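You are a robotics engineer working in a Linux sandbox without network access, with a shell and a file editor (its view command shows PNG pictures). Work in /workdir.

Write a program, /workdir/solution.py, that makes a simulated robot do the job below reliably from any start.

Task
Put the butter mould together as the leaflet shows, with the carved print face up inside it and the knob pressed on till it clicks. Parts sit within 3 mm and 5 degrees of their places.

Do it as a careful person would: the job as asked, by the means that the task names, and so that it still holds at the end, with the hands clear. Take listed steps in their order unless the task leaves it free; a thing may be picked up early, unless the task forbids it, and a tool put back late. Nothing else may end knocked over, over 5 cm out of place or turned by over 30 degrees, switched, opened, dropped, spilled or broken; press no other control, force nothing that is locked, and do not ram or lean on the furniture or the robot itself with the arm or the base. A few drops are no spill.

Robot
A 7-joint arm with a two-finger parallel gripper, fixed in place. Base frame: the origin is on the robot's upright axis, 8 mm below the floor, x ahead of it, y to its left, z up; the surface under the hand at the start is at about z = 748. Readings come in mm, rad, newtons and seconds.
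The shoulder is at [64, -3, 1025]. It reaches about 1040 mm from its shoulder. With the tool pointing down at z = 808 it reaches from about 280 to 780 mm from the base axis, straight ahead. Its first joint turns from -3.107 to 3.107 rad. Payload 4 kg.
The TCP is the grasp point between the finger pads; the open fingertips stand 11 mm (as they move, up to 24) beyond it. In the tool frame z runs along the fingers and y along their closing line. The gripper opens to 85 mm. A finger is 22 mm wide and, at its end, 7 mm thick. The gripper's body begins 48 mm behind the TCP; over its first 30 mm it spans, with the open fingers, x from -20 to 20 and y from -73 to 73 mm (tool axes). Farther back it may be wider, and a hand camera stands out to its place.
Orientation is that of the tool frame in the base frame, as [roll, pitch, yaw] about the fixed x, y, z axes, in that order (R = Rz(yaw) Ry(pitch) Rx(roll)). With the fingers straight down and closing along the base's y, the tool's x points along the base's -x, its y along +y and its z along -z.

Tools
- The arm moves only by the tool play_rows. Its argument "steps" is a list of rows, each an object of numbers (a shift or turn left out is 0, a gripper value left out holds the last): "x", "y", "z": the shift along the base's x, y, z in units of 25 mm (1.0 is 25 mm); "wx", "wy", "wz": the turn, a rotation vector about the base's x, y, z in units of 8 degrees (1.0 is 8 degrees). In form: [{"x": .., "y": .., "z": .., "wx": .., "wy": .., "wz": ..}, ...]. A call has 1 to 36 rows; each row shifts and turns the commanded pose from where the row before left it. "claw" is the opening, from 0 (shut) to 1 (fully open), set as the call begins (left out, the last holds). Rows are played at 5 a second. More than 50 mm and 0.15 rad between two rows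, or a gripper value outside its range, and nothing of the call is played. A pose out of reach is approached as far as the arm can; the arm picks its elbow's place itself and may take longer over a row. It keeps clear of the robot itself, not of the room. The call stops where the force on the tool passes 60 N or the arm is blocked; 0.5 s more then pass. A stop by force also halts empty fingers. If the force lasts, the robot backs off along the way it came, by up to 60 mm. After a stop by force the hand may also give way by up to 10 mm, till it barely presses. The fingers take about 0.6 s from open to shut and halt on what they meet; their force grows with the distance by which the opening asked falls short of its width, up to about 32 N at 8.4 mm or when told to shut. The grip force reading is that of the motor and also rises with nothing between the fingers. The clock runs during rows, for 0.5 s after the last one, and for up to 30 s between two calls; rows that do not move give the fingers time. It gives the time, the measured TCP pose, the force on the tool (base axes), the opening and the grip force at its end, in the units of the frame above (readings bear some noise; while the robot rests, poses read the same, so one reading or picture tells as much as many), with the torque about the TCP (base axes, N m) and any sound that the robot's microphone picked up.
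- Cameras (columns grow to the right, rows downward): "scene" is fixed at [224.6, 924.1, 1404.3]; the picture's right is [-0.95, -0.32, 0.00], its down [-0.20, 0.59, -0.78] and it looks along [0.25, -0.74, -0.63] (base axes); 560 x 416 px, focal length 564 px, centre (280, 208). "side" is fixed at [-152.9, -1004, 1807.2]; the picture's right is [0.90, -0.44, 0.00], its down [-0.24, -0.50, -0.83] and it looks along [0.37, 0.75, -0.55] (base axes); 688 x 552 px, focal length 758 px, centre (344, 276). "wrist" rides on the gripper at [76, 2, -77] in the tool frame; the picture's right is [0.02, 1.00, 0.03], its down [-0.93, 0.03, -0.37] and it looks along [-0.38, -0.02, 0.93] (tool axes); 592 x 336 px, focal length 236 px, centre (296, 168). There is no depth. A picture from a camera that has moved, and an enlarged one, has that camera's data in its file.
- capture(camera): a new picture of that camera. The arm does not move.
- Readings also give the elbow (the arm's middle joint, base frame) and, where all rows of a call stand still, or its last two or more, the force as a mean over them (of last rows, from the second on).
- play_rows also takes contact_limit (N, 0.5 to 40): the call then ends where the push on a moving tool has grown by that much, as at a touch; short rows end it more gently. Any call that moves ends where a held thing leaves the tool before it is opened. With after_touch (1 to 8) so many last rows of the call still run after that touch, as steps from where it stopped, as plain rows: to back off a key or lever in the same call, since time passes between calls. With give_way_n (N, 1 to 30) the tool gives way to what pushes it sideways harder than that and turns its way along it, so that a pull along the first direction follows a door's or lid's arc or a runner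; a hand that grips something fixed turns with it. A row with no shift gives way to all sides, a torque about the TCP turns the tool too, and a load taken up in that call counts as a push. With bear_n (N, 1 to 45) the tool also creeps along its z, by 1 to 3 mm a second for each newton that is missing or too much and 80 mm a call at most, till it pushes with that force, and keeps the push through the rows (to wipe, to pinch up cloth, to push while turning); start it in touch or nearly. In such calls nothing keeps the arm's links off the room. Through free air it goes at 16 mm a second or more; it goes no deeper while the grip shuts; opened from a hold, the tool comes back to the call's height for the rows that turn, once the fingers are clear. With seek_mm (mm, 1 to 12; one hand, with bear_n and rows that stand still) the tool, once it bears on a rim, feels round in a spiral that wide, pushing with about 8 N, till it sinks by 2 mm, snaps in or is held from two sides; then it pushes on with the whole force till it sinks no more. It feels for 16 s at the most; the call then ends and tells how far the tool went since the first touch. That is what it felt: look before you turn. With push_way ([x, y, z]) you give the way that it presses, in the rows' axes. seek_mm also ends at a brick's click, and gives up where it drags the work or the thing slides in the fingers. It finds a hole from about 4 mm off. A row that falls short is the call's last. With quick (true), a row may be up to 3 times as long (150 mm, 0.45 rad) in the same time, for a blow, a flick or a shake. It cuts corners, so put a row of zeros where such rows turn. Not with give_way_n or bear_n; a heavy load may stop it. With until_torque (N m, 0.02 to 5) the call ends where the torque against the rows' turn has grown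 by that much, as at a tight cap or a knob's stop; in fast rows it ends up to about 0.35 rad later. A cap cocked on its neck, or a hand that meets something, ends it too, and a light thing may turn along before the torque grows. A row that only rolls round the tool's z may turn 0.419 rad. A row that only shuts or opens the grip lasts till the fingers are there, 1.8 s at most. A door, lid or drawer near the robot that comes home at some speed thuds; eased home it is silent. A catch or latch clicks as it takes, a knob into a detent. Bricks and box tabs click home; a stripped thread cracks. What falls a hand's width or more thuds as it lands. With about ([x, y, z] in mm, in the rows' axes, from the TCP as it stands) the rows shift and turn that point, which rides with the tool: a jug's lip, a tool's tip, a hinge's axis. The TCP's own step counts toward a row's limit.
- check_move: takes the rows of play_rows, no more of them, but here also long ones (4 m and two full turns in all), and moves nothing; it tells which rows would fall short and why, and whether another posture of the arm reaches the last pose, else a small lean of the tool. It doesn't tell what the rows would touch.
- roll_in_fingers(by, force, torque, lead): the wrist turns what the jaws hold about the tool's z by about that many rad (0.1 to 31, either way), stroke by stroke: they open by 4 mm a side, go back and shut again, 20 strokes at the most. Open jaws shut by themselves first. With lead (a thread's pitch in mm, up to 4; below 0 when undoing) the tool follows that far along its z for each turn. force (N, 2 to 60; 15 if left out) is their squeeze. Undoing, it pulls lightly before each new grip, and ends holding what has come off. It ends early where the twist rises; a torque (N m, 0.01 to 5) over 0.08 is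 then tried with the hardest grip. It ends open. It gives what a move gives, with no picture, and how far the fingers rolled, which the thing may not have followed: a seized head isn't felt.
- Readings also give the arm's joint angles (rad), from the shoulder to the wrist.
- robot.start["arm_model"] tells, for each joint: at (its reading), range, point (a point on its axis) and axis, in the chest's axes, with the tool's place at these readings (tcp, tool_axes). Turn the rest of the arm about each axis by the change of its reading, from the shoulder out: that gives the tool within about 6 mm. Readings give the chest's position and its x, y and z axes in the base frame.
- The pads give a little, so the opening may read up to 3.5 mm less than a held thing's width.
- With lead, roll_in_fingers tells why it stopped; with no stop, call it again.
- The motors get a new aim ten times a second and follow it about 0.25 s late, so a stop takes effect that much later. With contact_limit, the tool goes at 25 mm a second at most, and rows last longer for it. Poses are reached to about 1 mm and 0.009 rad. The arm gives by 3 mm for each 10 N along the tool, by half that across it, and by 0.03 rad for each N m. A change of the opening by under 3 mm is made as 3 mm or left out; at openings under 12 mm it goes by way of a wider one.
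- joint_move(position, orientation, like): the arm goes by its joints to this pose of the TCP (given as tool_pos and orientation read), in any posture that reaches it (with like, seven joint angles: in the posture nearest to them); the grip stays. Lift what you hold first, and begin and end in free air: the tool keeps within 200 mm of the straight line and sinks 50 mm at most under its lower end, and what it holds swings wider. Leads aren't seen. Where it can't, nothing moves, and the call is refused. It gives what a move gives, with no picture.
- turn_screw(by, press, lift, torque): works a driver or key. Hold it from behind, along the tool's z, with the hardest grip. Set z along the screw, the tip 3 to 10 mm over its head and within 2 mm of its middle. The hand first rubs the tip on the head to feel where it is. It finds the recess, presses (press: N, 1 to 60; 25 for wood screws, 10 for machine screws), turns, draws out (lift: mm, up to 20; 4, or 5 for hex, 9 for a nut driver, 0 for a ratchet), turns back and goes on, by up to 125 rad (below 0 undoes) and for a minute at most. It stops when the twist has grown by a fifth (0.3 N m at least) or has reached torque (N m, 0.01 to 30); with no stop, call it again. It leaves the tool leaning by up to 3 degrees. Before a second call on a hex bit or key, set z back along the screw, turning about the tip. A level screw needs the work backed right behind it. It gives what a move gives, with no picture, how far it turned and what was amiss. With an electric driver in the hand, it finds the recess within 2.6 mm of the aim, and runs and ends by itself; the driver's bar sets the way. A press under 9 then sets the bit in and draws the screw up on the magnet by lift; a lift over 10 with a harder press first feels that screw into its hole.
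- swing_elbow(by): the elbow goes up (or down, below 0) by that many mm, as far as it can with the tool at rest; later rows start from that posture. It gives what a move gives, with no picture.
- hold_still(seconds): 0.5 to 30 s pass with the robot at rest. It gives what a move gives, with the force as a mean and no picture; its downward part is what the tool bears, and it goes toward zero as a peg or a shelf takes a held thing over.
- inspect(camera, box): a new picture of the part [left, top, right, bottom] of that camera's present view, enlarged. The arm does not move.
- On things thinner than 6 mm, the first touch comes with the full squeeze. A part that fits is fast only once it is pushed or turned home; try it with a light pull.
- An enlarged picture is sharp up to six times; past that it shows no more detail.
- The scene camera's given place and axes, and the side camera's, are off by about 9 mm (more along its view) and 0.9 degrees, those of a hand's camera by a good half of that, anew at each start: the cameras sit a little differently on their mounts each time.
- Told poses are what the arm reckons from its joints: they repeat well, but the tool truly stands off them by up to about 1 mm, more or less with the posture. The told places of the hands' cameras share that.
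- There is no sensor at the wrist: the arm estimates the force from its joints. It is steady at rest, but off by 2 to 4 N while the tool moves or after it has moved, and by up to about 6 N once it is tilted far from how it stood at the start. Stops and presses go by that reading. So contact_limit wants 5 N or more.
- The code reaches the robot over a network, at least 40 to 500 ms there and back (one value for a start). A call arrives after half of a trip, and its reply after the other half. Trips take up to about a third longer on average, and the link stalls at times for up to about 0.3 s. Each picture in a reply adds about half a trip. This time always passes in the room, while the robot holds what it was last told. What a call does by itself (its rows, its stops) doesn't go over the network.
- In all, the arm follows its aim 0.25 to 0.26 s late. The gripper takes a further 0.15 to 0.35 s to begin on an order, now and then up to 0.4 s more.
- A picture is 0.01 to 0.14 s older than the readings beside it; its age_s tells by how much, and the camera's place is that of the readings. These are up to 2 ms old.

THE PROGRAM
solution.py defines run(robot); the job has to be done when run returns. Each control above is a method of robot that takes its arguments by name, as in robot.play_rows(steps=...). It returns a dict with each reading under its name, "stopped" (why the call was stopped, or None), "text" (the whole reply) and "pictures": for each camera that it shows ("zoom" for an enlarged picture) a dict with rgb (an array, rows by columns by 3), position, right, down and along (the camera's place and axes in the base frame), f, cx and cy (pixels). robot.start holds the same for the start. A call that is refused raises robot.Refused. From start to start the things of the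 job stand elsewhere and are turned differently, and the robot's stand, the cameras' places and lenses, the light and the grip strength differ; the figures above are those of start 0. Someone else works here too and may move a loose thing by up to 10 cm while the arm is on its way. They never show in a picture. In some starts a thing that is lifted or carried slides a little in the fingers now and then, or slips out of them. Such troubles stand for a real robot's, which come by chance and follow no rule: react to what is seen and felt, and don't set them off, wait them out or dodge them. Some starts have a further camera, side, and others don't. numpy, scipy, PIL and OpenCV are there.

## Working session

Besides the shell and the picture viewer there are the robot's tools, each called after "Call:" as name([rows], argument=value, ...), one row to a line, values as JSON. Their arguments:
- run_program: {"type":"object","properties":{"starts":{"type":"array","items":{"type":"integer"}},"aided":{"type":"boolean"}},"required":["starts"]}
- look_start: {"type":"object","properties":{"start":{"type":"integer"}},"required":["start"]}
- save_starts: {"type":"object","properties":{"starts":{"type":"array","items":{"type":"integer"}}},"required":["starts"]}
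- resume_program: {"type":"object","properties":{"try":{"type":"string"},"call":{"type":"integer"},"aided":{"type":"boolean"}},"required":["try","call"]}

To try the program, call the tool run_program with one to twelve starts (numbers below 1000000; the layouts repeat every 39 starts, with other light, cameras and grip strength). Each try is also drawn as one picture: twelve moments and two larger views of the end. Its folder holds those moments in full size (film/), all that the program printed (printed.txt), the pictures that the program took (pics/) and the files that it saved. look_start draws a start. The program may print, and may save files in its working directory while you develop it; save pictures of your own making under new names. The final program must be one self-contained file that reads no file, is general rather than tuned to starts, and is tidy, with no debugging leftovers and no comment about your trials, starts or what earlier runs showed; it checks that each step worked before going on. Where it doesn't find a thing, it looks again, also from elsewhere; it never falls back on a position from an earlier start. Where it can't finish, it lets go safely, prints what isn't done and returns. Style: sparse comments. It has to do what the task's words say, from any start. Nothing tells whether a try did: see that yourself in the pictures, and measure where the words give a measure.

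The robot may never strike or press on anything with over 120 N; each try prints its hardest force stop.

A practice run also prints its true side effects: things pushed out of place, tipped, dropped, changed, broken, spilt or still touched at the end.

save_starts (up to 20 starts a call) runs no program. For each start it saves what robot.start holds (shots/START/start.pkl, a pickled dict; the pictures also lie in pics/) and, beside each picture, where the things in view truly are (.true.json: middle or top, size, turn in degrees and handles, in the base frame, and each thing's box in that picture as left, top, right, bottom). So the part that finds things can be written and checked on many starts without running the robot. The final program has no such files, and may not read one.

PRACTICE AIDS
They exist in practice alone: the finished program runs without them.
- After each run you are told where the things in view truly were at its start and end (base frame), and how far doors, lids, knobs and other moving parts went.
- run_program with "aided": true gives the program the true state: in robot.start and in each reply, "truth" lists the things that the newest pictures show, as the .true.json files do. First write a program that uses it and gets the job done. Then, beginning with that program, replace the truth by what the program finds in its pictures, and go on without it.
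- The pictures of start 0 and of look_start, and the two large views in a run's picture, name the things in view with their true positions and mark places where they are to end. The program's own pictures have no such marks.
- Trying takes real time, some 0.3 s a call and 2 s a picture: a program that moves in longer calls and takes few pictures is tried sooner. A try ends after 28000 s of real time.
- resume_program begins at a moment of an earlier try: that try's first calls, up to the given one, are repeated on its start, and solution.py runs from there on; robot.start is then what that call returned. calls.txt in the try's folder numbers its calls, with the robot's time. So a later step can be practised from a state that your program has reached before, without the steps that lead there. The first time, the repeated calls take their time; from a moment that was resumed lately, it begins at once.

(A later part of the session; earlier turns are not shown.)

```bash
cd /workdir; cat > dev/l.sh <<'E'
#!/bin/bash
# l.sh run from to [pattern]: log lines between call numbers
awk -v a=${2:-0} -v b=${3:-99999} '{ if (substr($1,1,1)=="#") n=substr($1,2)+0; if (n>=a && n<=b) print }' /workdir/runs/$1/log.txt | grep -E "${4:-.}" | sed -E 's/ +/ /g; s/\[ /[/g; s/ \]/]/g; s/(^|[ \[-])0\./\1./g' | cut -c1-${W:-170}
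E
chmod +x dev/l.sh; dev/l.sh 016_start0; grep -h "stopped in row" runs/016_start0/calls.txt | head -3; python3 - <<'E'
import pickle
for run,ns in (('016_start0',(36,37,38)),('016_start3',(89,))):
    st,log=pickle.load(open(f'/workdir/runs/{run}/log.pkl','rb'))
    for n in ns: print(n,log[n-1][2]['stopped'],log[n-1][2].get('opening'),log[n-1][2].get('heard'),len(log[n-1][1].get('steps',[])))
E
echo; dev/l.sh 016_start3 60 135; echo; dev/l.sh 016_start6 60 130
```

```text
#25 50s cal [-2.781 -3.337 4.102 .004 .004 .005] .92
#28 61s look print [1.047 -.115 -.744 . . .003] .92 lean 7.7 1.08
#30 66s down [-.3 .2 .6] [-.001 -.002 .] F [.7, .4, .4] op 72.4 
#30 66s settled [-.332 .18 .584 -.001 -.002 .] 0
#31 68s shut [-.1 .3 -.2] [.001 -.001 .] F [.9, .3, .0] op 57.6 
#33 70s inhand [-.335 -.309 .022 -. . .001] .91
#35 75s rival [-.114 .783 -4.979 .008 -.067 .] .48 .83
#35 75s inhand [-.45 -.04 5.005 -. .068 .001] .83
#36 75s mould [-.61 -.05 -.091 -. -. .001] [.803] [-.004 -.001 -.006 -. -. .] [.803]
#38 78s MISHAP the arm was stopped
 changed print [454. 304. 788.] 16 -173
GAVE UP 
36 None None None 0
37 stopped in row 3: the held thing left the tool; the commanded pose is now the measured one 46.8 None 3
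38 None 0.0 None 2
89 stopped in row 7: the held thing left the tool; the commanded pose is now the measured one 0.0 thud 21

#60 133s placed side board [.047 -.15 -.062 -.001 .005 .001] .86
#63 143s look side board [-.048 -.507 .726 . . .003] .87 lean .03 .49
#65 150s down [-.1 -.1 .] [.002 .002 -.] F [.0, 1.8, 1.0] op 26.2 
#65 150s settled [-.055 -.077 .025 .002 .002 -.] 0
#66 152s shut [.2 . .5] [-. -.001 -.] F [.5, 2.1, .9] op 11.9 
#68 154s inhand [-.094 .015 .082 . . -.002] .83
#70 160s inhand [.199 -.245 .038 .003 -. -.001] .86
#71 160s mould [-.503 -.176 -.164 . .001 .001] [.851 .9 .876] [-.038 -.399 -.13 . -. -.] [.852]
#76 168s settled [-.013 -.366 13.291 .003 -.001 -.004] 4
#77 171s lower [.3 -.2 -.7] [.01 -.003 -.004] F [-1.0, 1.3, 4.6] op 11.9 
#81 178s placed side board [.478 -.022 -.036 .001 -.001 -.001] .88
#83 187s look end board [.05 -.63 -.007 . . .003] .9 lean .15 .26
#85 194s down [. -.2 -.1] [-.002 .001 -.003] F [.2, 1.2, .6] op 25.9 
#85 194s settled [.049 -.165 -.143 -.002 .001 -.003] 0
#86 196s shut [. . .3] [-.002 .001 -.003] F [.3, 1.4, .7] op 11.9 
#88 198s inhand [.014 -.038 -.048 .002 -. .001] .92
#89 201s travel FAIL [1.2 280.7 -4.3] [.004 -.002 1.441] STOP F [.5, 1.2, 1.2] op .0 [('heard', 'thud'), ('stopped in row 7', 'the held thing left the tool; the commanded
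#89 201s MISHAP the arm didn't get where it was sent
 changed end board [449. 380. 790.] 0 -88
#105 234s rival [-.008 -.15 -.585 .009 -. -.002] .87 .91
#105 234s look end board [.327 -.003 -.575 .009 -. -.006] .91 lean .35 .24
#107 241s down [.1 -.5 -.2] [. -.003 -.003] F [.7, .4, 1.5] op 25.5 
#107 241s settled [.093 -.473 -.172 . -.003 -.003] 0
#108 243s shut [.2 -.4 .2] [. -.003 -.003] F [.8, .4, 1.5] op 11.9 
#110 245s rival [-.249 -1.05 -2.305 .004 -.003 -.002] .81 .92
#110 245s inhand [-.988 -.197 2.251 -.005 .004 .004] .92
#112 251s rival [.665 -.012 3.606 -. .011 .001] .84 .93
#112 251s inhand [.476 .476 -3.651 .001 -.011 -.003] .93
#113 251s mould [-.21 -.371 -.208 .001 -.001 .001] [.89 .783 .721 .908] [-.195 -.071 -.296 -. . -.] [.711 .934]
#115 257s settled [-.161 .084 63.411 -.002 .001 .001] 1
#116 261s lower [.1 -. .1] [-.001 -.001 .001] F [-1.4, 1.1, 8.4] op 11.9 
#120 268s rival [-.021 1.358 1.195 .023 .005 -.002] .7 .89
#120 268s placed end board [-3.773 -.119 1.474 -.008 .068 -.002] .91
#122 271s rival [.881 .314 -2.081 .005 -.021 .001] .8 .92
#122 271s look end board [.864 1.027 -2.129 .006 -.021 .002] .92 lean 3.95 .23
#124 279s down [.4 .5 1.3] [-.003 .004 .001] F [-.4, .4, 1.1] op 26.2 
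#124 279s settled [.355 .508 1.274 -.003 .004 .001] 0
#125 281s shut [.6 -2.6 1.8] [-.015 .004 -.006] F [-.8, -4.1, 1.8] op 11.9 
#127 283s rival [-2.542 -.125 .609 -. .035 .003] .58 .69
#127 283s inhand [-2.016 3.679 -2.639 -.018 -.038 .006] .69
#129 286s rival [2.266 -.05 -.092 -.001 -.025 -.] .85 .91
#129 286s inhand [.088 -.05 .022 .001 -. -.001] .85
#130 286s rival [-.391 -.586 .525 . . -.021] .54 .68
#130 286s mould [-1.203 .228 .391 . . -.012] [.677 .609 .229 .184] [.499 2.083 -.078 . -. .022] [.437 .2]
#133 293s settled [.242 .161 62.84 -. .001 -.001] 2
#134 296s lower [. -. 39.9] [-.007 -.006 -.001] STOP F [-.3, 1.0, 1.4] op 11.9 
#135 297s lower [.7 .3 38.7] [-. -.003 -.003] STOP F [.6, .9, 2.6] op 11.9 

#63 119s placed side board [-.221 .033 -.034 .001 .003 -.] .89
#66 129s look side board [.047 .533 -.057 . .002 -.008] .88 lean .15 .47
#68 136s down [-.5 .3 -.5] [-.005 .004 .003] F [2.7, -.1, -.6] op 25.6 
#68 136s settled [-.461 .27 -.492 -.005 .004 .003] 0
#69 138s shut [-.6 .2 .9] [-.005 .004 .003] F [3.4, -.4, .9] op 12.0 
#71 139s rival [-.234 -2.689 .198 .003 -. .002] .55 .61
#71 139s inhand [2.723 .078 -.19 -. -.003 -.004] .61
#72 144s travel FAIL [2.1 1.8 12.1] [.001 -.01 .004] F [1.2, -2.4, 23.0] op 12.0 [.539, .475, .244, 1.857, -.136, .82, -1.496]
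#72 144s MISHAP the arm didn't get where it was sent
#89 173s rival [-.259 .554 -2.686 .001 .002 .001] .55 .62
#89 173s inhand [-2.649 .666 15.001 -.007 -.016 -.004] .65
#90 173s mould [.056 .158 .285 . . .001] [.792 .704 .84] [-.048 -.015 -.014 . -. .001] [.778]
#96 181s settled [-.141 .381 20.317 .002 .002 .005] 4
#97 183s lower [.8 .2 18.5] [.004 .003 .007] STOP F [-.9, .9, .5] op 12.0 
#98 184s lower [1.7 1.1 17.3] [.007 .001 .007] STOP F [.0, 1.4, 1.3] op 12.0 
#99 186s lower [1.5 1. 17.2] [.007 .002 .007] STOP F [.1, 1.2, 1.7] op 12.0 
#100 187s rub 2 0 [1.7 -.2 17.2] [.007 .002 .007] F [-.7, 2.8, 5.6] op 12.0 
#101 189s rub -2 0 [.9 1.5 17.] [.004 .001 .005] F [.2, -1.4, 5.9] op 12.0 
#102 190s rub 0 1.6 [1.3 1.6 17.] [.005 .006 .006] F [-2.1, .8, 6.3] op 12.0 
#103 192s rub 0 -1.6 [.5 1.3 16.9] [.006 -.003 .007] F [1.0, 1.6, 6.3] op 12.0 
#104 193s rub 3.5 0 [1.7 -1. 16.8] [.006 .004 .007] F [-2.7, 2.1, 4.9] op 12.0 
#105 195s rub -3.5 0 [1.1 1.1 17.1] [.005 .004 .005] F [-1.1, -3.2, 5.3] op 12.0 
#106 196s rub -2 2.6 [1.9 1.9 17.] [.004 .009 .004] F [-3.4, -.6, 6.9] op 12.0 
#107 198s rub 2 2.6 [2.9 -.2 16.9] [.005 .007 .006] F [-3.8, 1.2, 6.4] op 12.0 
#108 200s rub 2 -2.6 [.4 -1.2 16.7] [.009 -.004 .005] F [-.6, 2.4, 5.4] op 12.0 
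#109 201s rub -2 -2.6 [-.4 1. 16.7] [.005 . .005] F [.1, -1.1, 6.1] op 12.0 
#111 203s rival [-.783 1.742 -8.163 .015 .002 .005] .62 .72
#111 203s rival [-.049 .167 -1.144 .004 -.001 .] .72 .76
#111 203s inhand [-2.277 -.994 9.293 .005 -.019 .002] .76
#112 203s rival [.495 -2.012 -.06 -.001 .001 .002] .71 .84
#112 203s mould [.611 -2.101 -.009 -.001 .002 .003] [.84 .581 .516] [-.188 -.053 -.907 . . -.003] [.84]
#114 207s settled [.228 .173 13.514 .001 -.004 .001] 1
#115 209s lower [.9 -. 7.6] [.002 . .] STOP F [1.5, -1.6, 2.7] op 12.0 
#116 210s lower [.8 .3 7.8] [.002 . .] STOP F [2.0, -1.6, 2.3] op 12.0 
#117 212s rub 2 0 [.6 -.1 7.4] [.002 -.001 .] F [1.8, 1.7, 5.2] op 12.0 
#118 213s rub -2 0 [.7 -.1 7.4] [-. -. .] F [3.2, -5.0, 5.8] op 12.0 
#119 215s rub 0 1.6 [.9 -. 7.4] [-.001 .002 .] F [1.4, -2.4, 6.3] op 12.0 
#120 216s rub 0 -1.6 [.4 -.5 7.6] [.001 -.005 .] F [4.4, -2.1, 5.3] op 12.0 
#121 218s rub 3.5 0 [.8 -.8 6.6] [-.002 -.001 .002] F [1.9, 4.0, 3.0] op 12.0 
#122 220s rub -3.5 0 [.1 .6 5.2] [-.008 -.002 .] F [3.4, -4.8, 1.2] op 12.0 
#123 221s lower [-.1 2.2 2.9] [-.006 -.004 .] STOP F [1.9, -1.6, -.2] op 12.0 
#124 223s lower [.1 2.2 2.9] [-.007 -.002 .] STOP F [.6, -.8, -1.1] op 12.0 
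#125 224s rub 2 0 [.3 2. 2.9] [-.005 -.004 .] F [-.1, .9, 2.8] op 12.0 
#126 226s rub -2 0 [.4 2.4 2.9] [-.007 -.002 .] F [1.0, -4.2, 3.6] op 12.0 
#127 227s rub 0 1.6 [.8 2.4 2.7] [-.008 .002 .002] F [-.7, -1.7, 3.9] op 12.0 
#128 229s rub 0 -1.6 [.2 2.2 2.7] [-.006 -.006 .] F [1.9, -.4, 3.2] op 12.0 
#129 230s rub 3.5 0 [.6 1.4 2.8] [-.005 -.002 .001] F [-.5, 3.3, 3.8] op 12.0 
#130 232s rub -3.5 0 [.5 2.2 2.8] [-.007 -.002 .] F [1.7, -4.3, 3.9] op 12.0 
```

```bash
cd /workdir && ls -la . src dev && wc -l src/*.py dev/*.py && cat src/a_geom.py src/b_parts.py
```

```text
.:
total 88
drwxr-xr-x  8 agent agent  4096 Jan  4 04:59 .
drwxr-xr-x 22 root  root   4096 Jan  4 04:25 ..
drwxr-xr-x  2 agent agent  4096 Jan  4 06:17 dev
drwxr-xr-x  2 agent agent  4096 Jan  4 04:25 pics
drwxr-xr-x 21 agent agent  4096 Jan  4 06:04 runs
drwxr-xr-x 61 agent agent  4096 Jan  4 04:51 shots
-rw-r--r--  1 agent agent 56579 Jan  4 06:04 solution.py
drwxr-xr-x  2 agent agent  4096 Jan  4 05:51 src
drwxr-xr-x  3 agent agent  4096 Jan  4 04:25 start0

dev:
total 84
drwxr-xr-x 2 agent agent 4096 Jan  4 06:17 .
drwxr-xr-x 8 agent agent 4096 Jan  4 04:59 ..
-rw-r--r-- 1 agent agent 2196 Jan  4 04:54 base0.py
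-rwxr-xr-x 1 agent agent  127 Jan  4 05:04 build.sh
-rw-r--r-- 1 agent agent 1300 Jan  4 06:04 dbg.py
-rw-r--r-- 1 agent agent  725 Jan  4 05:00 draw.py
-rw-r--r-- 1 agent agent  804 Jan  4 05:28 exp.py
-rw-r--r-- 1 agent agent 1051 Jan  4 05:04 exp_collect.py
-rw-r--r-- 1 agent agent 4892 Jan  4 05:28 expbase.py
-rwxr-xr-x 1 agent agent  310 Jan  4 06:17 l.sh
-rw-r--r-- 1 agent agent  460 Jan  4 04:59 load.py
-rw-r--r-- 1 agent agent 2085 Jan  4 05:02 measure1.py
-rw-r--r-- 1 agent agent  745 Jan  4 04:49 mont.py
-rwxr-xr-x 1 agent agent  213 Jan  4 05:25 p.sh
-rw-r--r-- 1 agent agent  603 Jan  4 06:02 pics.py
-rw-r--r-- 1 agent agent 1923 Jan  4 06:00 plan_test.py
-rw-r--r-- 1 agent agent 3425 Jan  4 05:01 shapefit.py
-rw-r--r-- 1 agent agent 1801 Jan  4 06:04 stage_a.py
-rw-r--r-- 1 agent agent  397 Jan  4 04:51 truth.py
-rw-r--r-- 1 agent agent 2629 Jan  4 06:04 wrap.py

src:
total 68
drwxr-xr-x 2 agent agent  4096 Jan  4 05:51 .
drwxr-xr-x 8 agent agent  4096 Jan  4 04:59 ..
-rw-r--r-- 1 agent agent  7413 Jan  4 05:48 a_geom.py
-rw-r--r-- 1 agent agent  3584 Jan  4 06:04 b_parts.py
-rw-r--r-- 1 agent agent  9186 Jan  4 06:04 c_fit.py
-rw-r--r-- 1 agent agent  8859 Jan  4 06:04 e_arm.py
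-rw-r--r-- 1 agent agent  7657 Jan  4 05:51 f_plan.py
-rw-r--r-- 1 agent agent 14150 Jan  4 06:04 g_job.py
  198 src/a_geom.py
   59 src/b_parts.py
  192 src/c_fit.py
  187 src/e_arm.py
  134 src/f_plan.py
  303 src/g_job.py
   35 dev/base0.py
   15 dev/dbg.py
   13 dev/draw.py
   14 dev/exp.py
   19 dev/exp_collect.py
   70 dev/expbase.py
   12 dev/load.py
   27 dev/measure1.py
   14 dev/mont.py
   12 dev/pics.py
   28 dev/plan_test.py
   56 dev/shapefit.py
   32 dev/stage_a.py
   10 dev/truth.py
   49 dev/wrap.py
 1479 total
"""Assemble the butter mould: print, side boards, end boards, yokes, plunger, knob.

Parts are found by fitting their edge models to pictures of the hand camera, which is first
calibrated on the mould base. Lengths are in mm, poses are 4x4 matrices in the base frame.
"""
import collections
import functools
import itertools

import cv2
import numpy as np
from scipy.spatial import ConvexHull
from scipy.spatial.transform import Rotation

X, Y, Z = np.eye(3)
DEG = np.pi / 180


# ---------------------------------------------------------------- geometry

def pose(at=(0, 0, 0), turn=(0, 0, 0)):
    T = np.eye(4)
    T[:3, :3] = Rotation.from_rotvec(np.array(turn, float)).as_matrix()
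    T[:3, 3] = at
    return T


def spin(axis, angle):
    return pose(turn=axis * angle)


def inv(T):
    out = np.eye(4)
    out[:3, :3] = T[:3, :3].T
    out[:3, 3] = -T[:3, :3].T @ T[:3, 3]
    return out


def apply(T, points):
    return np.asarray(points) @ T[:3, :3].T + T[:3, 3]


def spread(Ts, points):
    """The points under each of a stack of poses."""
    return points @ Ts[:, :3, :3].swapaxes(1, 2) + Ts[:, None, :3, 3]


def shifted(T, by):
    return pose(by) @ T


def moved(T, step):
    """T shifted by step[:3] and turned about its own origin by the rotation vector step[3:]."""
    turn = Rotation.from_rotvec(np.array(step[3:], float)) * Rotation.from_matrix(T[:3, :3])
    return pose(T[:3, 3] + step[:3], turn.as_rotvec())


def offset(A, B):
    return np.r_[B[:3, 3] - A[:3, 3], Rotation.from_matrix(B[:3, :3] @ A[:3, :3].T).as_rotvec()]


def gap(A, B):
    d = offset(A, B)
    return norm(d[:3]), norm(d[3:])


def swing(a, b):
    """The shortest rotation vector that takes direction a to b."""
    axis = np.cross(a, b)
    return (unit(axis) if norm(axis) > 1e-9 else X) * np.arctan2(norm(axis), np.dot(a, b))


def heading(T):
    return np.arctan2(T[1, 0], T[0, 0])


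def wrap(angle):
    return (angle + np.pi) % (2 * np.pi) - np.pi


def norm(v):
    return np.linalg.norm(v, axis=-1)


def unit(v):
    return v / np.maximum(norm(v), 1e-9)[..., None]


def box(xs, ys, zs):
    return np.array(list(itertools.product(xs, ys, zs)), float)


def prism(outline, ys):
    return np.array([(x, y, z) for x, z in outline for y in ys], float)


def mirrored(points):
    return [points, points * (-1, 1, 1)]


def ring(count):
    a = np.arange(count) * 2 * np.pi / count
    return np.c_[np.cos(a), np.sin(a), 0 * a]


def scatter(points, spacing):
    """Points spread over the surface of a convex solid."""
    out = []
    for a, b, c in points[ConvexHull(points).simplices]:
        n = int(max(norm(b - a), norm(c - a), norm(c - b)) / spacing) + 1
        out += [a + (b - a) * i / n + (c - a) * j / n for i in range(n + 1) for j in range(n + 1 - i)]
    out = np.vstack([points, out])
    return out[np.unique(np.round(out / spacing * 1.2), axis=0, return_index=True)[1]]


class Shape:
    """A union of convex solids and turned (radius, height) profiles, with samples of its edges."""

    def __init__(self, solids=(), turned=(), lines=(), spacing=3.0):
        self.turned = [(np.array(at, float), np.array(profile, float)) for at, profile in turned]
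        self.solids = list(solids) + [np.vstack([at + r * ring(12) + z * Z for r, z in profile])
                                      for at, profile in self.turned]
        faces = [np.unique(ConvexHull(s).equations.round(5) + 0.0, axis=0) for s in self.solids]
        self.planes = np.vstack(faces)
        self.first = np.cumsum([0] + [len(f) for f in faces[:-1]])
        self.corners = np.vstack(self.solids)
        self.lo, self.hi = self.corners.min(0), self.corners.max(0)
        self.middle = (self.lo + self.hi) / 2
        self.radius = norm(self.corners - self.middle).max()
        samples = [self._along(a, b, spacing) for s, f in zip(solids, faces) for a, b in self._edges(s, f)]
        for at, profile in self.turned:
            for r, z in profile:
                out = ring(max(12, int(2 * np.pi * r / spacing)))
                samples.append(np.c_[at + r * out + z * Z, np.cross(Z, out)])
        samples = np.vstack(samples)
        samples = np.vstack([samples[self._is_crease(samples)]] + [self._along(a, b, spacing) for a, b in lines])
        self.edges = samples[np.sort(np.unique(samples[:, :3].round(1), axis=0, return_index=True)[1])]

    def skin(self, spacing):
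        points = np.vstack([scatter(s, spacing) for s in self.solids])
        return points[self.distance(points) > -0.2]

    @staticmethod
    def _edges(points, planes):
        on = np.abs(points @ planes[:, :3].T + planes[:, 3]) < 1e-2
        return [(points[i], points[j]) for i, j in itertools.combinations(range(len(points)), 2)
                if (on[i] & on[j]).sum() >= 2]

    @staticmethod
    def _along(a, b, spacing):
        a, b = np.array(a, float), np.array(b, float)
        n = max(1, int(norm(b - a) / spacing))
        return np.c_[a + np.outer((np.arange(n) + 0.5) / n, b - a), np.tile(unit(b - a), (n, 1))]

    def _is_crease(self, samples):
        t = samples[:, 3:]
        u = unit(np.cross(t, (0.31, 0.57, 0.76)))
        around = ring(24)
        probes = samples[:, None, :3] + 0.5 * (around[:, :1] * u[:, None] + around[:, 1:2] * np.cross(t, u)[:, None])
        inside = (self.distance(probes.reshape(-1, 3)) < 1e-3).reshape(len(t), -1).mean(1)
        return (inside < 0.44) | ((inside > 0.6) & (inside < 0.9))

    def distance(self, points):
        """A lower bound of the distance to the shape; below zero inside it."""
        d = points @ self.planes[:, :3].T + self.planes[:, 3]
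        return np.maximum.reduceat(d, self.first, axis=1).min(1)

    def hides(self, eye, points, grow=-0.15):
        d0 = self.planes[:, :3] @ eye + self.planes[:, 3] - grow
        slope = (points - eye) @ self.planes[:, :3].T
        t = -d0 / np.where(np.abs(slope) < 1e-9, 1e-9, slope)
        enter = np.maximum.reduceat(np.where(slope <= -1e-9, t, 0), self.first, axis=1)
        leave = np.minimum.reduceat(np.where(slope > -1e-9, t, 1), self.first, axis=1)
        return (enter < np.minimum(leave, 1)).any(1)

    def outline(self, eye):
        """Edge samples (point, direction), with the sides of turned pieces as seen from eye."""
        samples = [self.edges]
        for at, profile in self.turned:
            to_eye = (eye - at) * (1, 1, 0)
            for (r0, z0), (r1, z1) in zip(profile, profile[1:]):
                if z1 - z0 > 2.5:
                    cos = (r0 + (r1 - r0) / (z1 - z0) * (eye[2] - at[2] - z0)) / max(norm(to_eye), 1e-6)
                    for side in (-1, 1) if abs(cos) < 0.95 else ():
                        out = cos * unit(to_eye) + side * np.sqrt(1 - cos ** 2) * np.cross(Z, unit(to_eye))
                        samples.append(self._along(at + r0 * out + z0 * Z, at + r1 * out + z1 * Z, 2.0))
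        return np.vstack(samples)


def slotted(length, width, height, floor, slots):
    """The solids of a slab with lengthwise slots (y, length, width), in order of y."""
    xs, zs = (-length / 2, length / 2), (floor, height)
    solids, y0 = [box(xs, (-width / 2, width / 2), (0, floor))], -width / 2
    for y, long, wide in slots:
        solids += [box(xs, (y0, y - wide / 2), zs)]
        solids += mirrored(box((long / 2, length / 2), (y - wide / 2, y + wide / 2), zs))
        y0 = y + wide / 2
    return solids + [box(xs, (y0, width / 2), zs)]


# ---------------------------------------------------------------- the parts

BASE_TOP, SLOT_FLOOR, SLOT_Y = 36.0, 26.0, 36.0
BLOCK_TOP, BLOCK_FLOOR = 22.0, 9.0
GROOVE_X, NOTCH_X, NOTCH_FLOOR = 61.0, 81.0, 62.0
KNOB_TOP = 32.0
PEG = [(4, 36), (4, 42.5), (2.5, 44)]

SHAPES = {
    "base": Shape(slotted(260, 156, BASE_TOP, SLOT_FLOOR, [(-SLOT_Y, 194.8, 12.7), (SLOT_Y, 194.8, 12.7)]),
                  [((-35, 0, 0), PEG), ((35, 0, 0), PEG)], spacing=4.0),
    "block": Shape(slotted(224, 160, BLOCK_TOP, BLOCK_FLOOR, [(-55, 120, 16), (0, 72, 14), (55, 199, 14)]), spacing=4.0),
    "print": Shape([box((-54, 54), (-29, 29), (0, 16))]),
    "side board": Shape([box((-54.6, 54.6), (-6, 6), (0, 70))]
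                        + mirrored(box((54.6, 67.4), (-6, 2), (0, 70)))
                        + mirrored(box((67.4, 73.5), (-6, 6), (0, 70)))
                        + mirrored(box((73.5, 88.5), (-6, 6), (0, NOTCH_FLOOR)))
                        + mirrored(box((88.5, 97), (-6, 6), (0, 70))), spacing=2.0),
    "end board": Shape([box((-33.5, 33.5), (-6, 6), (0, 60))], spacing=2.0),
    "yoke": Shape([prism([(-56.7, 25), (-56.7, 41), (-50.5, 47), (50.5, 47), (56.7, 41), (56.7, 25)], (-7, 7))]
                  + mirrored(box((42.7, 56.7), (-7, 7), (0, 25))), spacing=2.0),
    "plunger": Shape([box((-54, 54), (-29, 29), (0, 12))],
                     [((0, 0, 0), [(14, 12), (14, 75.5)]), ((0, 0, 0), [(3.9, 75.5), (3.9, 85.4), (2.4, 87)])]),
    "knob": Shape(turned=[((0, 0, 0), [(12, 0), (12, 9)]), ((0, 0, 0), [(18, 9), (21, 13), (21, 25.5), (19, 30)])],
                  spacing=2.0),
    "leaflet": Shape([box((-210, 210), (13.4 * k, 193), (26.5 * k, 26.5 * (k + 1))) for k in range(10)], spacing=8.0),
}

HALF_TURN, QUARTER_TURN = spin(Z, np.pi), spin(Z, np.pi / 2)
SAME = {kind: [np.eye(4), HALF_TURN] for kind in SHAPES}
SAME["side board"] = SAME["leaflet"] = [np.eye(4)]
SAME["end board"] += [pose(60 * Z, np.pi * X), pose(60 * Z, np.pi * Y)]
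SAME["knob"] = [spin(Z, a) for a in np.arange(0, 360, 30) * DEG]

# Which of a part's own directions can point up when it rests on the table.
UPS = {kind: [Z, Y, -Y, X, -X, -Z] for kind in ("print", "side board", "end board", "yoke", "knob")}
UPS["plunger"] = [Z] + [unit(np.array(v)) for s in (1, -1) for v in ((0, 63.5 * s, -15), (63.5 * s, 0, -40))]

# Closing line, width, and points that the tool's axis may run through.
JAWS = {
    "print": [(Y, 58, [(0, 0, 8), (30, 0, 8), (-30, 0, 8)]), (Z, 16, [(0, 0, 8), (30, 0, 8), (-30, 0, 8)])],
    "side board": [(Y, 12, [(0, 0, 45), (0, 0, 25)]), (Z, 70, [(0, 0, 35), (30, 0, 35), (-30, 0, 35)])],
    "end board": [(Y, 12, [(0, 0, 30)]), (X, 67, [(0, 0, 30), (0, 0, 15), (0, 0, 45)]), (Z, 60, [(0, 0, 30)])],
    "yoke": [(Y, 14, [(0, 0, 35.5)]), (Z, 22, [(0, 0, 36)])],
    "plunger": [(axis, 28, [(0, 0, 52)]) for axis in ring(12)[:6]],
    "knob": [(axis, 42, [(0, 0, 19)]) for axis in ring(12)[:6]],
}

# The leaflet's order: kind, places on the base, depth of the way in, and the parts that guide it.
STEPS = [
    ("print", [pose(BASE_TOP * Z)], 8.0, ["base"]),
    ("side board", [T @ pose((0, -SLOT_Y, SLOT_FLOOR)) for T in (np.eye(4), HALF_TURN)], 10.0, ["base"]),
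    ("end board", [pose((x, 0, BASE_TOP)) @ QUARTER_TURN for x in (-GROOVE_X, GROOVE_X)], 60.0, ["side board"]),
    ("yoke", [pose((x, 0, SLOT_FLOOR + NOTCH_FLOOR - 25)) @ QUARTER_TURN for x in (-NOTCH_X, NOTCH_X)], 33.0, ["side board"]),
    ("plunger", [pose((BASE_TOP + 16) * Z)], 44.0, ["side board", "end board"]),
    ("knob", [pose((BASE_TOP + 16 + 75.5) * Z)], 11.5, ["plunger"]),
]
```

```bash
cd /workdir && cat src/c_fit.py src/e_arm.py
```

```text
# ---------------------------------------------------------------- fitting models to pictures

class Part:
    def __init__(self, kind, T, shape=None):
        self.kind, self.T, self.shape = kind, T, shape or SHAPES[kind]
        self.score = 0.0

    def at(self, T):
        return Part(self.kind, T, self.shape)

    @property
    def middle(self):
        return apply(self.T, self.shape.middle)

    @property
    def corners(self):
        return apply(self.T, self.shape.corners)

    def distance(self, points):
        return self.shape.distance(apply(inv(self.T), points))

    def hides(self, eye, points, grow=-0.15):
        ray, centre = points - eye, self.middle - eye
        nearest = np.clip(ray @ centre / (ray * ray).sum(1), 0, 1)
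        near = norm(ray * nearest[:, None] - centre) < self.shape.radius + 2 * abs(grow)
        hidden = np.zeros(len(points), bool)
        if near.any():
            back = inv(self.T)
            hidden[near] = self.shape.hides(apply(back, eye), apply(back, points[near]), grow)
        return hidden


def camera_pose(picture):
    T = np.eye(4)
    T[:3, :3] = Rotation.from_matrix(np.c_[picture["right"], picture["down"], picture["along"]]).as_matrix()
    T[:3, 3] = picture["position"]
    return T


class View:
    """A picture, the camera's told pose, its correction, and what rode in front of the lens."""

    def __init__(self, picture, fix=None, screens=()):
        self.told, self.fix, self.screens = camera_pose(picture), np.eye(4) if fix is None else fix, list(screens)
        self.f, self.centre = picture["f"], np.array([picture["cx"], picture["cy"]]) - 0.5
        self.image = cv2.GaussianBlur(np.asarray(picture["rgb"], np.float32), (0, 0), 0.7)
        self.size = np.array(self.image.shape[1::-1])

    @property
    def T(self):
        return self.told @ self.fix

    def project(self, points):
        local = apply(inv(self.T), points)
        return self.centre + self.f * local[:, :2] / np.maximum(local[:, 2:], 1.0), local

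    def sees(self, points, others=()):
        uv, local = self.project(points)
        seen = (local[:, 2] > 20) & (uv > 4).all(1) & (uv < self.size - 5).all(1)
        eye = self.T[:3, 3]
        for part, grow in [(p, -0.15) for p in others] + [(p, 2.0) for p in self.screens]:
            if seen.any():
                seen[seen] = ~part.hides(eye, points[seen], grow)
        return seen

    def colours(self, uv):
        uv = np.asarray(uv, np.float32)
        flat = uv.reshape(len(uv), -1, 2)
        return cv2.remap(self.image, flat, None, cv2.INTER_LINEAR,
                         borderMode=cv2.BORDER_REPLICATE).reshape(uv.shape[:-1] + (3,))

    def edge_samples(self, part, others):
        """The part's edge samples that this picture shows, in the part's frame."""
        samples = part.shape.outline(apply(inv(part.T), self.T[:3, 3]))
        return samples[self.sees(apply(part.T, samples[:, :3]), [part] + others)]

    def match(self, part, samples, reach):
        """For each sample, how far (px) across its edge the picture shows one, and how clearly."""
        points = apply(part.T, samples[:, :3])
        uv, local = self.project(points)
        scale = self.f / local[:, 2]
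        along = self.project(points + samples[:, 3:] @ part.T[:3, :3].T)[0] - uv
        foreshortened = norm(along) / scale
        along = unit(along)
        across = along[:, ::-1] * (1, -1)
        span = np.clip(reach * scale, 1.6, 30)
        n = int(span.max()) + 2
        steps = np.arange(-n - 1, n + 2.0)
        strip = self.colours(uv[:, None, None] + steps[:, None, None] * across[:, None, None]
                             + np.array([-2.4, -0.8, 0.8, 2.4])[:, None] * along[:, None, None])
        profile = strip.mean(2)
        level = profile.mean(2)
        slope = norm(profile[:, 2:] - profile[:, :-2]) / (level[:, 2:] + level[:, :-2] + 160)
        ripple = norm(strip[:, 1:-1, 2:].mean(2) - strip[:, 1:-1, :2].mean(2)) / (2 * level[:, 1:-1] + 160)
        before, here, after = slope[:, :-2], slope[:, 1:-1], slope[:, 2:]
        place = steps[2:-2] + np.clip(0.5 * (after - before) / np.maximum(2 * here - before - after, 1e-6), -0.5, 0.5)
        clear = np.maximum(here - 0.5 * ripple[:, 1:-1] - 0.008, 0)
        clear = clear / (clear + 0.03) * ((here >= before) & (here > after) & (np.abs(place) < span[:, None]))
        best = (clear * np.exp(-(place / span[:, None]) ** 2)).argmax(1)
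        rows = np.arange(len(best))
        lever = np.c_[across, -(across * local[:, :2]).sum(1) / local[:, 2]] * scale[:, None]
        return place[rows, best], clear[rows, best] * np.minimum(1, 2 * foreshortened), scale, lever, points, local


def fit(parts, views, others=(), slack=(8, 8, 0.3, 0.003, 0.003, 0.1), axes=np.eye(4),
        reaches=(3, 2, 1.2, 0.7, 0.5), calibrate=False):
    """Move the parts as one body, and on request correct the camera, till their edges meet the pictures'.

    slack is how far the first part may be from its present pose: along the axes and about them.
    """
    scenes = [[q for q in list(parts) + [o for o in others if o not in parts] if q is not p] for p in parts]
    start, fix, drifts = parts[0].T, views[0].fix, [np.eye(4) for _ in views]
    if calibrate:
        slack = np.r_[slack, (8, 8, 8, 0.02, 0.02, 0.02), (0.25, 0.25, 0.25, 0.0006, 0.0006, 0.0006) * len(views)]
    frame = np.eye(len(slack))
    frame[:3, :3] = frame[3:6, 3:6] = axes[:3, :3]
    prior = frame @ np.diag(np.array(slack, float) ** -2) @ frame.T
    for k, reach in enumerate(reaches):
        if k % 2 == 0:
            shown = [(i, v, p, v.edge_samples(p, scene)) for i, v in enumerate(views) for p, scene in zip(parts, scenes)]
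        found = []
        for i, view, part, samples in shown:
            if len(samples):
                miss, clear, scale, lever, points, local = view.match(part, samples, reach)
                J = np.zeros((len(miss), len(slack)))
                push = lever @ view.T[:3, :3].T
                J[:, :6] = np.c_[push, np.cross(points - parts[0].T[:3, 3], push)]
                if calibrate:
                    J[:, 6:12] = J[:, 12 + 6 * i:18 + 6 * i] = -np.c_[lever, np.cross(local, lever)]
                found.append(np.c_[miss, clear / (0.8 ** 2 + (0.5 * scale) ** 2), np.maximum(1.2, reach * scale), J])
        if not found:
            break
        found = np.vstack(found)
        miss, weight, width, J = found[:, 0], found[:, 1], found[:, 2], found[:, 3:]
        now = np.hstack([offset(start, parts[0].T)] + [offset(np.eye(4), T) for T in [fix] + drifts if calibrate])
        step = np.zeros(len(slack))
        for tight in (1.0, 0.6, 0.4, 0.4):
            w = weight / (1 + ((miss - J @ step) / (tight * width)) ** 2) ** 2
            step = np.linalg.solve(J.T @ (J * w[:, None]) + prior, J.T @ (w * miss) - prior @ now)
        change = pose(parts[0].T[:3, 3] + step[:3], step[3:6]) @ pose(-parts[0].T[:3, 3])
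        for part in parts:
            part.T = change @ part.T
        if calibrate:
            fix = moved(fix, step[6:12])
            drifts = [moved(T, s) for T, s in zip(drifts, step[12:].reshape(-1, 6))]
            for view, drift in zip(views, drifts):
                view.fix = fix @ drift
    for part, scene in zip(parts, scenes):
        part.score = agreement(part, views, scene)
    return fix


def agreement(part, views, others=(), tolerance=0.6):
    """The share of the part's visible edges that the pictures show in place; rare directions count more."""
    found, total = 0.0, 1.0
    for view in views:
        samples = view.edge_samples(part, list(others))
        if len(samples):
            _, clear, *_ = view.match(part, samples, tolerance)
            weight = (10 + ((samples[:, 3:] @ samples[:, 3:].T) ** 2 > 0.8).sum(1)) ** -0.5
            found += weight @ np.minimum(1, 3 * clear)
            total += weight.sum()
    return found / total


def best_fit(parts, views, others, slack, strides, axes=np.eye(4), guesses=(), rounds=4, margin=0.03, **options):
    """Fit from the present pose; take a fit from a guess or some strides away if that is clearly better."""
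    links = [inv(parts[0].T) @ p.T for p in parts]
    rest = [o for o in others if o not in parts]

    def trial(T, slack):
        copies = [p.at(T @ link) for p, link in zip(parts, links)]
        fit(copies, views, rest, slack, axes, **options)
        return copies

    def top(trials):
        return max(trials, key=lambda copies: copies[0].score)

    best = top(trial(T, slack) for T in [parts[0].T, *guesses])
    steps = [k * np.r_[axes[:3, :3] @ s[:3], axes[:3, :3] @ s[3:]]
             for s in np.diag(strides) if s.any() for k in (-2, -1, 1, 2)] + [np.zeros(6)]
    for _ in range(rounds):
        middle = pose(best[0].middle)
        rival = top(trial(moved(middle, step) @ inv(middle) @ best[0].T, np.maximum(slack, strides)) for step in steps)
        dbg("rival", offset(best[0].T, rival[0].T), best[0].score, rival[0].score)
        if rival[0].score < best[0].score + margin:
            break
        best, margin = rival, 0.01
    for part, copy in zip(parts, best):
        part.T, part.score = copy.T, copy.score


# ---------------------------------------------------------------- the arm

SHOULDER, UPPER_ARM, FOREARM, WRIST_BACK = np.array([60.0, 0.0, 1025.0]), 420.8, 314.4, 309.5
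ARM_REACH, ARM_FOLD = 731.0, 262.0
FULL_OPENING = 85.0
DOWN = spin(X, np.pi)


class Mishap(Exception):
    """A step didn't go as planned."""


def fingertip(opening):
    """How far the fingertips stand beyond the TCP."""
    return 11 + 0.93 * (np.sqrt(57.15 ** 2 - (opening / 2 - 4.9) ** 2) - 43)


@functools.lru_cache(None)
def fingers(opening):
    y, tip = opening / 2, fingertip(opening)
    finger = [np.vstack([box((-11, 11), (y, y + 7), (tip,)), box((-11, 11), (y, y + 14), (tip - 24, tip - 38))]),
              np.vstack([box((-14, 14), (y + 4, y + 19), (tip - 36,)), box((-20, 20), (y + 2, y + 32), (tip - 52,)),
                         box((-20, 20), (8, max(y + 28, 64)), (-68, -85))])]
    return Shape(finger + [f * (1, -1, 1) for f in finger], spacing=50.0)


WRIST = Shape([box((-26, 26), (-40, 40), (-90, -63)), box((-56, 0), (-16, 16), (-135, -78)),
               np.vstack([43 * ring(12) - z * Z for z in (90, 330)])], spacing=50.0)
CAMERA = Shape([box((55, 104), (-22, 22), (-110, -69)), box((30, 80), (-48, 48), (-175, -125))], spacing=50.0)


def wrist_place(T):
    return T[..., :3, 3] - WRIST_BACK * T[..., :3, 2] - SHOULDER


def stretch(T):
    return norm(wrist_place(T))


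def wrist_angles(T):
    """The last three joints' angles at this tool pose (or stack of poses) with the elbow up."""
    out = wrist_place(T)
    bend = np.arccos(np.clip((norm(out) ** 2 - UPPER_ARM ** 2 - FOREARM ** 2) / (2 * UPPER_ARM * FOREARM), -1, 1))
    pitch = bend + np.arctan2(norm(out[..., :2]), out[..., 2]) \
        - np.arctan2(FOREARM * np.sin(bend), UPPER_ARM + FOREARM * np.cos(bend))
    ahead = unit(out * (1, 1, 0))
    along, side = np.sin(pitch)[..., None] * ahead + np.cos(pitch)[..., None] * Z, np.cross(Z, ahead)
    x, y, z = ((along * T[..., :3, k]).sum(-1) for k in range(3))
    twist = np.arctan2(-(side * T[..., :3, 2]).sum(-1), (np.cross(side, along) * T[..., :3, 2]).sum(-1))
    return twist, np.arccos(np.clip(z, -1, 1)), np.arctan2(y, x)


def wrist_roll(T):
    """How far the hand is rolled from having its camera face away from the robot."""
    out = wrist_place(T)
    level = np.arctan2(T[..., 1, 0] + T[..., 0, 1], T[..., 0, 0] - T[..., 1, 1])
    return wrap(level - np.arctan2(out[..., 1], out[..., 0]))


def upright(T):
    """T turned the shortest way till its z points straight down."""
    return moved(T, np.r_[0, 0, 0, swing(T[:3, 2], -Z)])


def leaned_into_reach(T, about=None, spare=0.0):
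    """T leaned about a point, as little as keeps the wrist neither too far from the shoulder nor too near."""
    about = T[:3, 3] if about is None else about
    axis = unit(np.cross(about - SHOULDER, Z))
    for _ in range(120):
        if ARM_FOLD + spare <= stretch(T) <= ARM_REACH - spare:
            break
        T = pose(about, axis * np.sign(stretch(T) - 500) * 0.5 * DEG) @ pose(-about) @ T
    return T


def line(start, goal, pace=35.0):
    d = offset(start, goal)
    n = int(max(norm(d[:3]) / pace, norm(d[3:]) / 0.12)) + 1
    return [moved(start, d * (i + 1) / n) for i in range(n)]


class Arm:
    """The robot, with the pose that it was last told to take (aim) and the one that it reads (T)."""

    def __init__(self, robot):
        self.robot = robot
        self.clicked = False
        self.note(robot.start)
        picture = robot.start["pictures"]["wrist"]
        self.mount, self.fix = inv(self.T) @ camera_pose(picture), np.eye(4)
        self.focal, self.frame = picture["f"], np.array(np.shape(picture["rgb"])[1::-1])
        self.aim = self.T

    def note(self, reply):
        self.T = pose(reply["tool_pos"], Rotation.from_euler("xyz", reply["orientation"]).as_rotvec())
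        self.opening, self.joints = reply["opening"], reply["joint angles"]
        self.force, self.text = np.array(reply["wrist_force"]), reply["text"]
        self.stopped = reply["stopped"]
        self.clicked |= any(sound in str(reply.get("heard")) for sound in ("snap", "click"))

    @property
    def lens(self):
        return self.mount @ self.fix

    def hand(self):
        return [Part("fingers", self.T, fingers(2 * round(min(self.opening, 86) / 2))), Part("wrist", self.T, WRIST)]

    def follow(self, path, rest=1, opening=None, **options):
        """Move through the poses; tells whether the arm got to their end."""
        path = [self.aim] + path
        rows = [dict(zip(("x", "y", "z", "wx", "wy", "wz"), map(float, offset(a, b) / np.repeat((25, 8 * DEG), 3))))
                for a, b in zip(path, path[1:])] + [{}] * rest
        if opening is not None:
            options["claw"] = float(np.clip(opening / FULL_OPENING, 0, 1))
        for i in range(0, len(rows), 36):
            self.note(self.robot.play_rows(steps=rows[i:i + 36], **options))
            short = "out of reach" in self.text
            if self.stopped or short:
                break
        self.aim = path[-1]
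        if self.stopped and len(path) > 1:
            self.aim = min((T for a, b in zip(path, path[1:]) for T in [a] + line(a, b, 1.0)), key=self.miss)
            self.aim = shifted(self.aim, (self.T[2, 3] - self.aim[2, 3]) * Z)
        if short or self.miss(self.aim) > 8:
            self.aim = self.T
        return not self.stopped and self.miss(path[-1]) < 8

    def miss(self, T):
        return np.dot(gap(T, self.T), (1, 100))

    def go(self, goal, pace=35.0, **options):
        return self.follow(line(self.aim, goal, pace), **options)

    def claw(self, opening, rest=3):
        self.follow([], rest, opening)

    def route(self, goal, floor, load):
        """Up, across with the load (points in the tool frame) above the floor, and down to the goal."""
        a, b = self.aim, goal
        turn = wrap(heading(upright(b)) - heading(upright(a)))
        roll = self.joints[6] + self.joints[4] * np.cos(self.joints[5])
        turn += 2 * np.pi * round((wrist_roll(b) - roll - turn) / (2 * np.pi))
        lean_a, lean_b = offset(upright(a), a)[3:], offset(upright(b), b)[3:]
        shift = b[:3, 3] - a[:3, 3]
        n = int(max(norm(shift) / 35, (abs(turn) + norm(lean_b - lean_a)) / 0.12)) + 1
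        across = [moved(moved(upright(a), np.r_[shift * s, 0, 0, turn * s]), np.r_[0, 0, 0, lean_a + (lean_b - lean_a) * s])
                  for s in np.arange(n + 1) / n]
        across = [shifted(T, max(0.0, floor - apply(T, load)[:, 2].min()) * Z) for T in across]
        path = [leaned_into_reach(T) for T in line(a, across[0]) + across[1:] + line(across[-1], b)[:-1]] + [b]
        return [T for p, q in zip([a] + path, path) if max(gap(p, q)) > 1e-6 for T in line(p, q, 42.0)]

    def regain_posture(self, T):
        """Go to T by the joints, with the elbow up and the shoulder facing the work."""
        out = wrist_place(T)
        like = [np.arctan2(out[1], out[0]), 0.5, 0, 1.4, 0, 1.2, np.clip(wrist_roll(T), -2.9, 2.9)]
        self.note(self.robot.joint_move(position=T[:3, 3].tolist(), like=[float(q) for q in like],
                                        orientation=Rotation.from_matrix(T[:3, :3]).as_euler("xyz").tolist()))
        self.aim = T if self.miss(T) < 8 else self.T

    def raise_elbow(self):
        if abs(self.joints[2]) > 0.5:
            self.note(self.robot.swing_elbow(by=150))

    def picture(self, points=None, margin=10.0, screens=()):
        """A view of the hand camera, enlarged round the points if that shows them better."""
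        picture = None
        if points is not None:
            local = apply(inv(self.T @ self.lens), points)
            depth = np.maximum(local[:, 2:], 20)
            uv, pad = self.frame / 2 + self.focal * local[:, :2] / depth, self.focal * margin / depth
            lo, hi = np.clip((uv - pad).min(0), 0, self.frame), np.clip((uv + pad).max(0), 0, self.frame)
            share = max(((hi - lo) / self.frame).max(), 1 / 6)
            if share < 0.9:
                half = share * self.frame / 2
                centre = np.clip((lo + hi) / 2, half, self.frame - half)
                frame = [int(v) for v in np.round(np.r_[centre - half, centre + half])]
                picture = self.robot.inspect(camera="wrist", box=frame)["pictures"]["zoom"]
        picture = picture or self.robot.capture(camera="wrist")["pictures"]["wrist"]
        return View(picture, self.fix, self.hand() + list(screens))

    def viewpoint(self, target, distance, yaw, lean=0.0, rise=8 * DEG):
        """A tool pose whose camera has the target a little above the middle of its picture."""
        T = spin(Z, yaw) @ spin(Y, -lean) @ DOWN
        ray = apply(T @ self.lens, distance * np.array([0, -np.sin(rise), np.cos(rise)]))
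        return leaned_into_reach(shifted(T, target - ray), np.asarray(target, float), 20.0)
```

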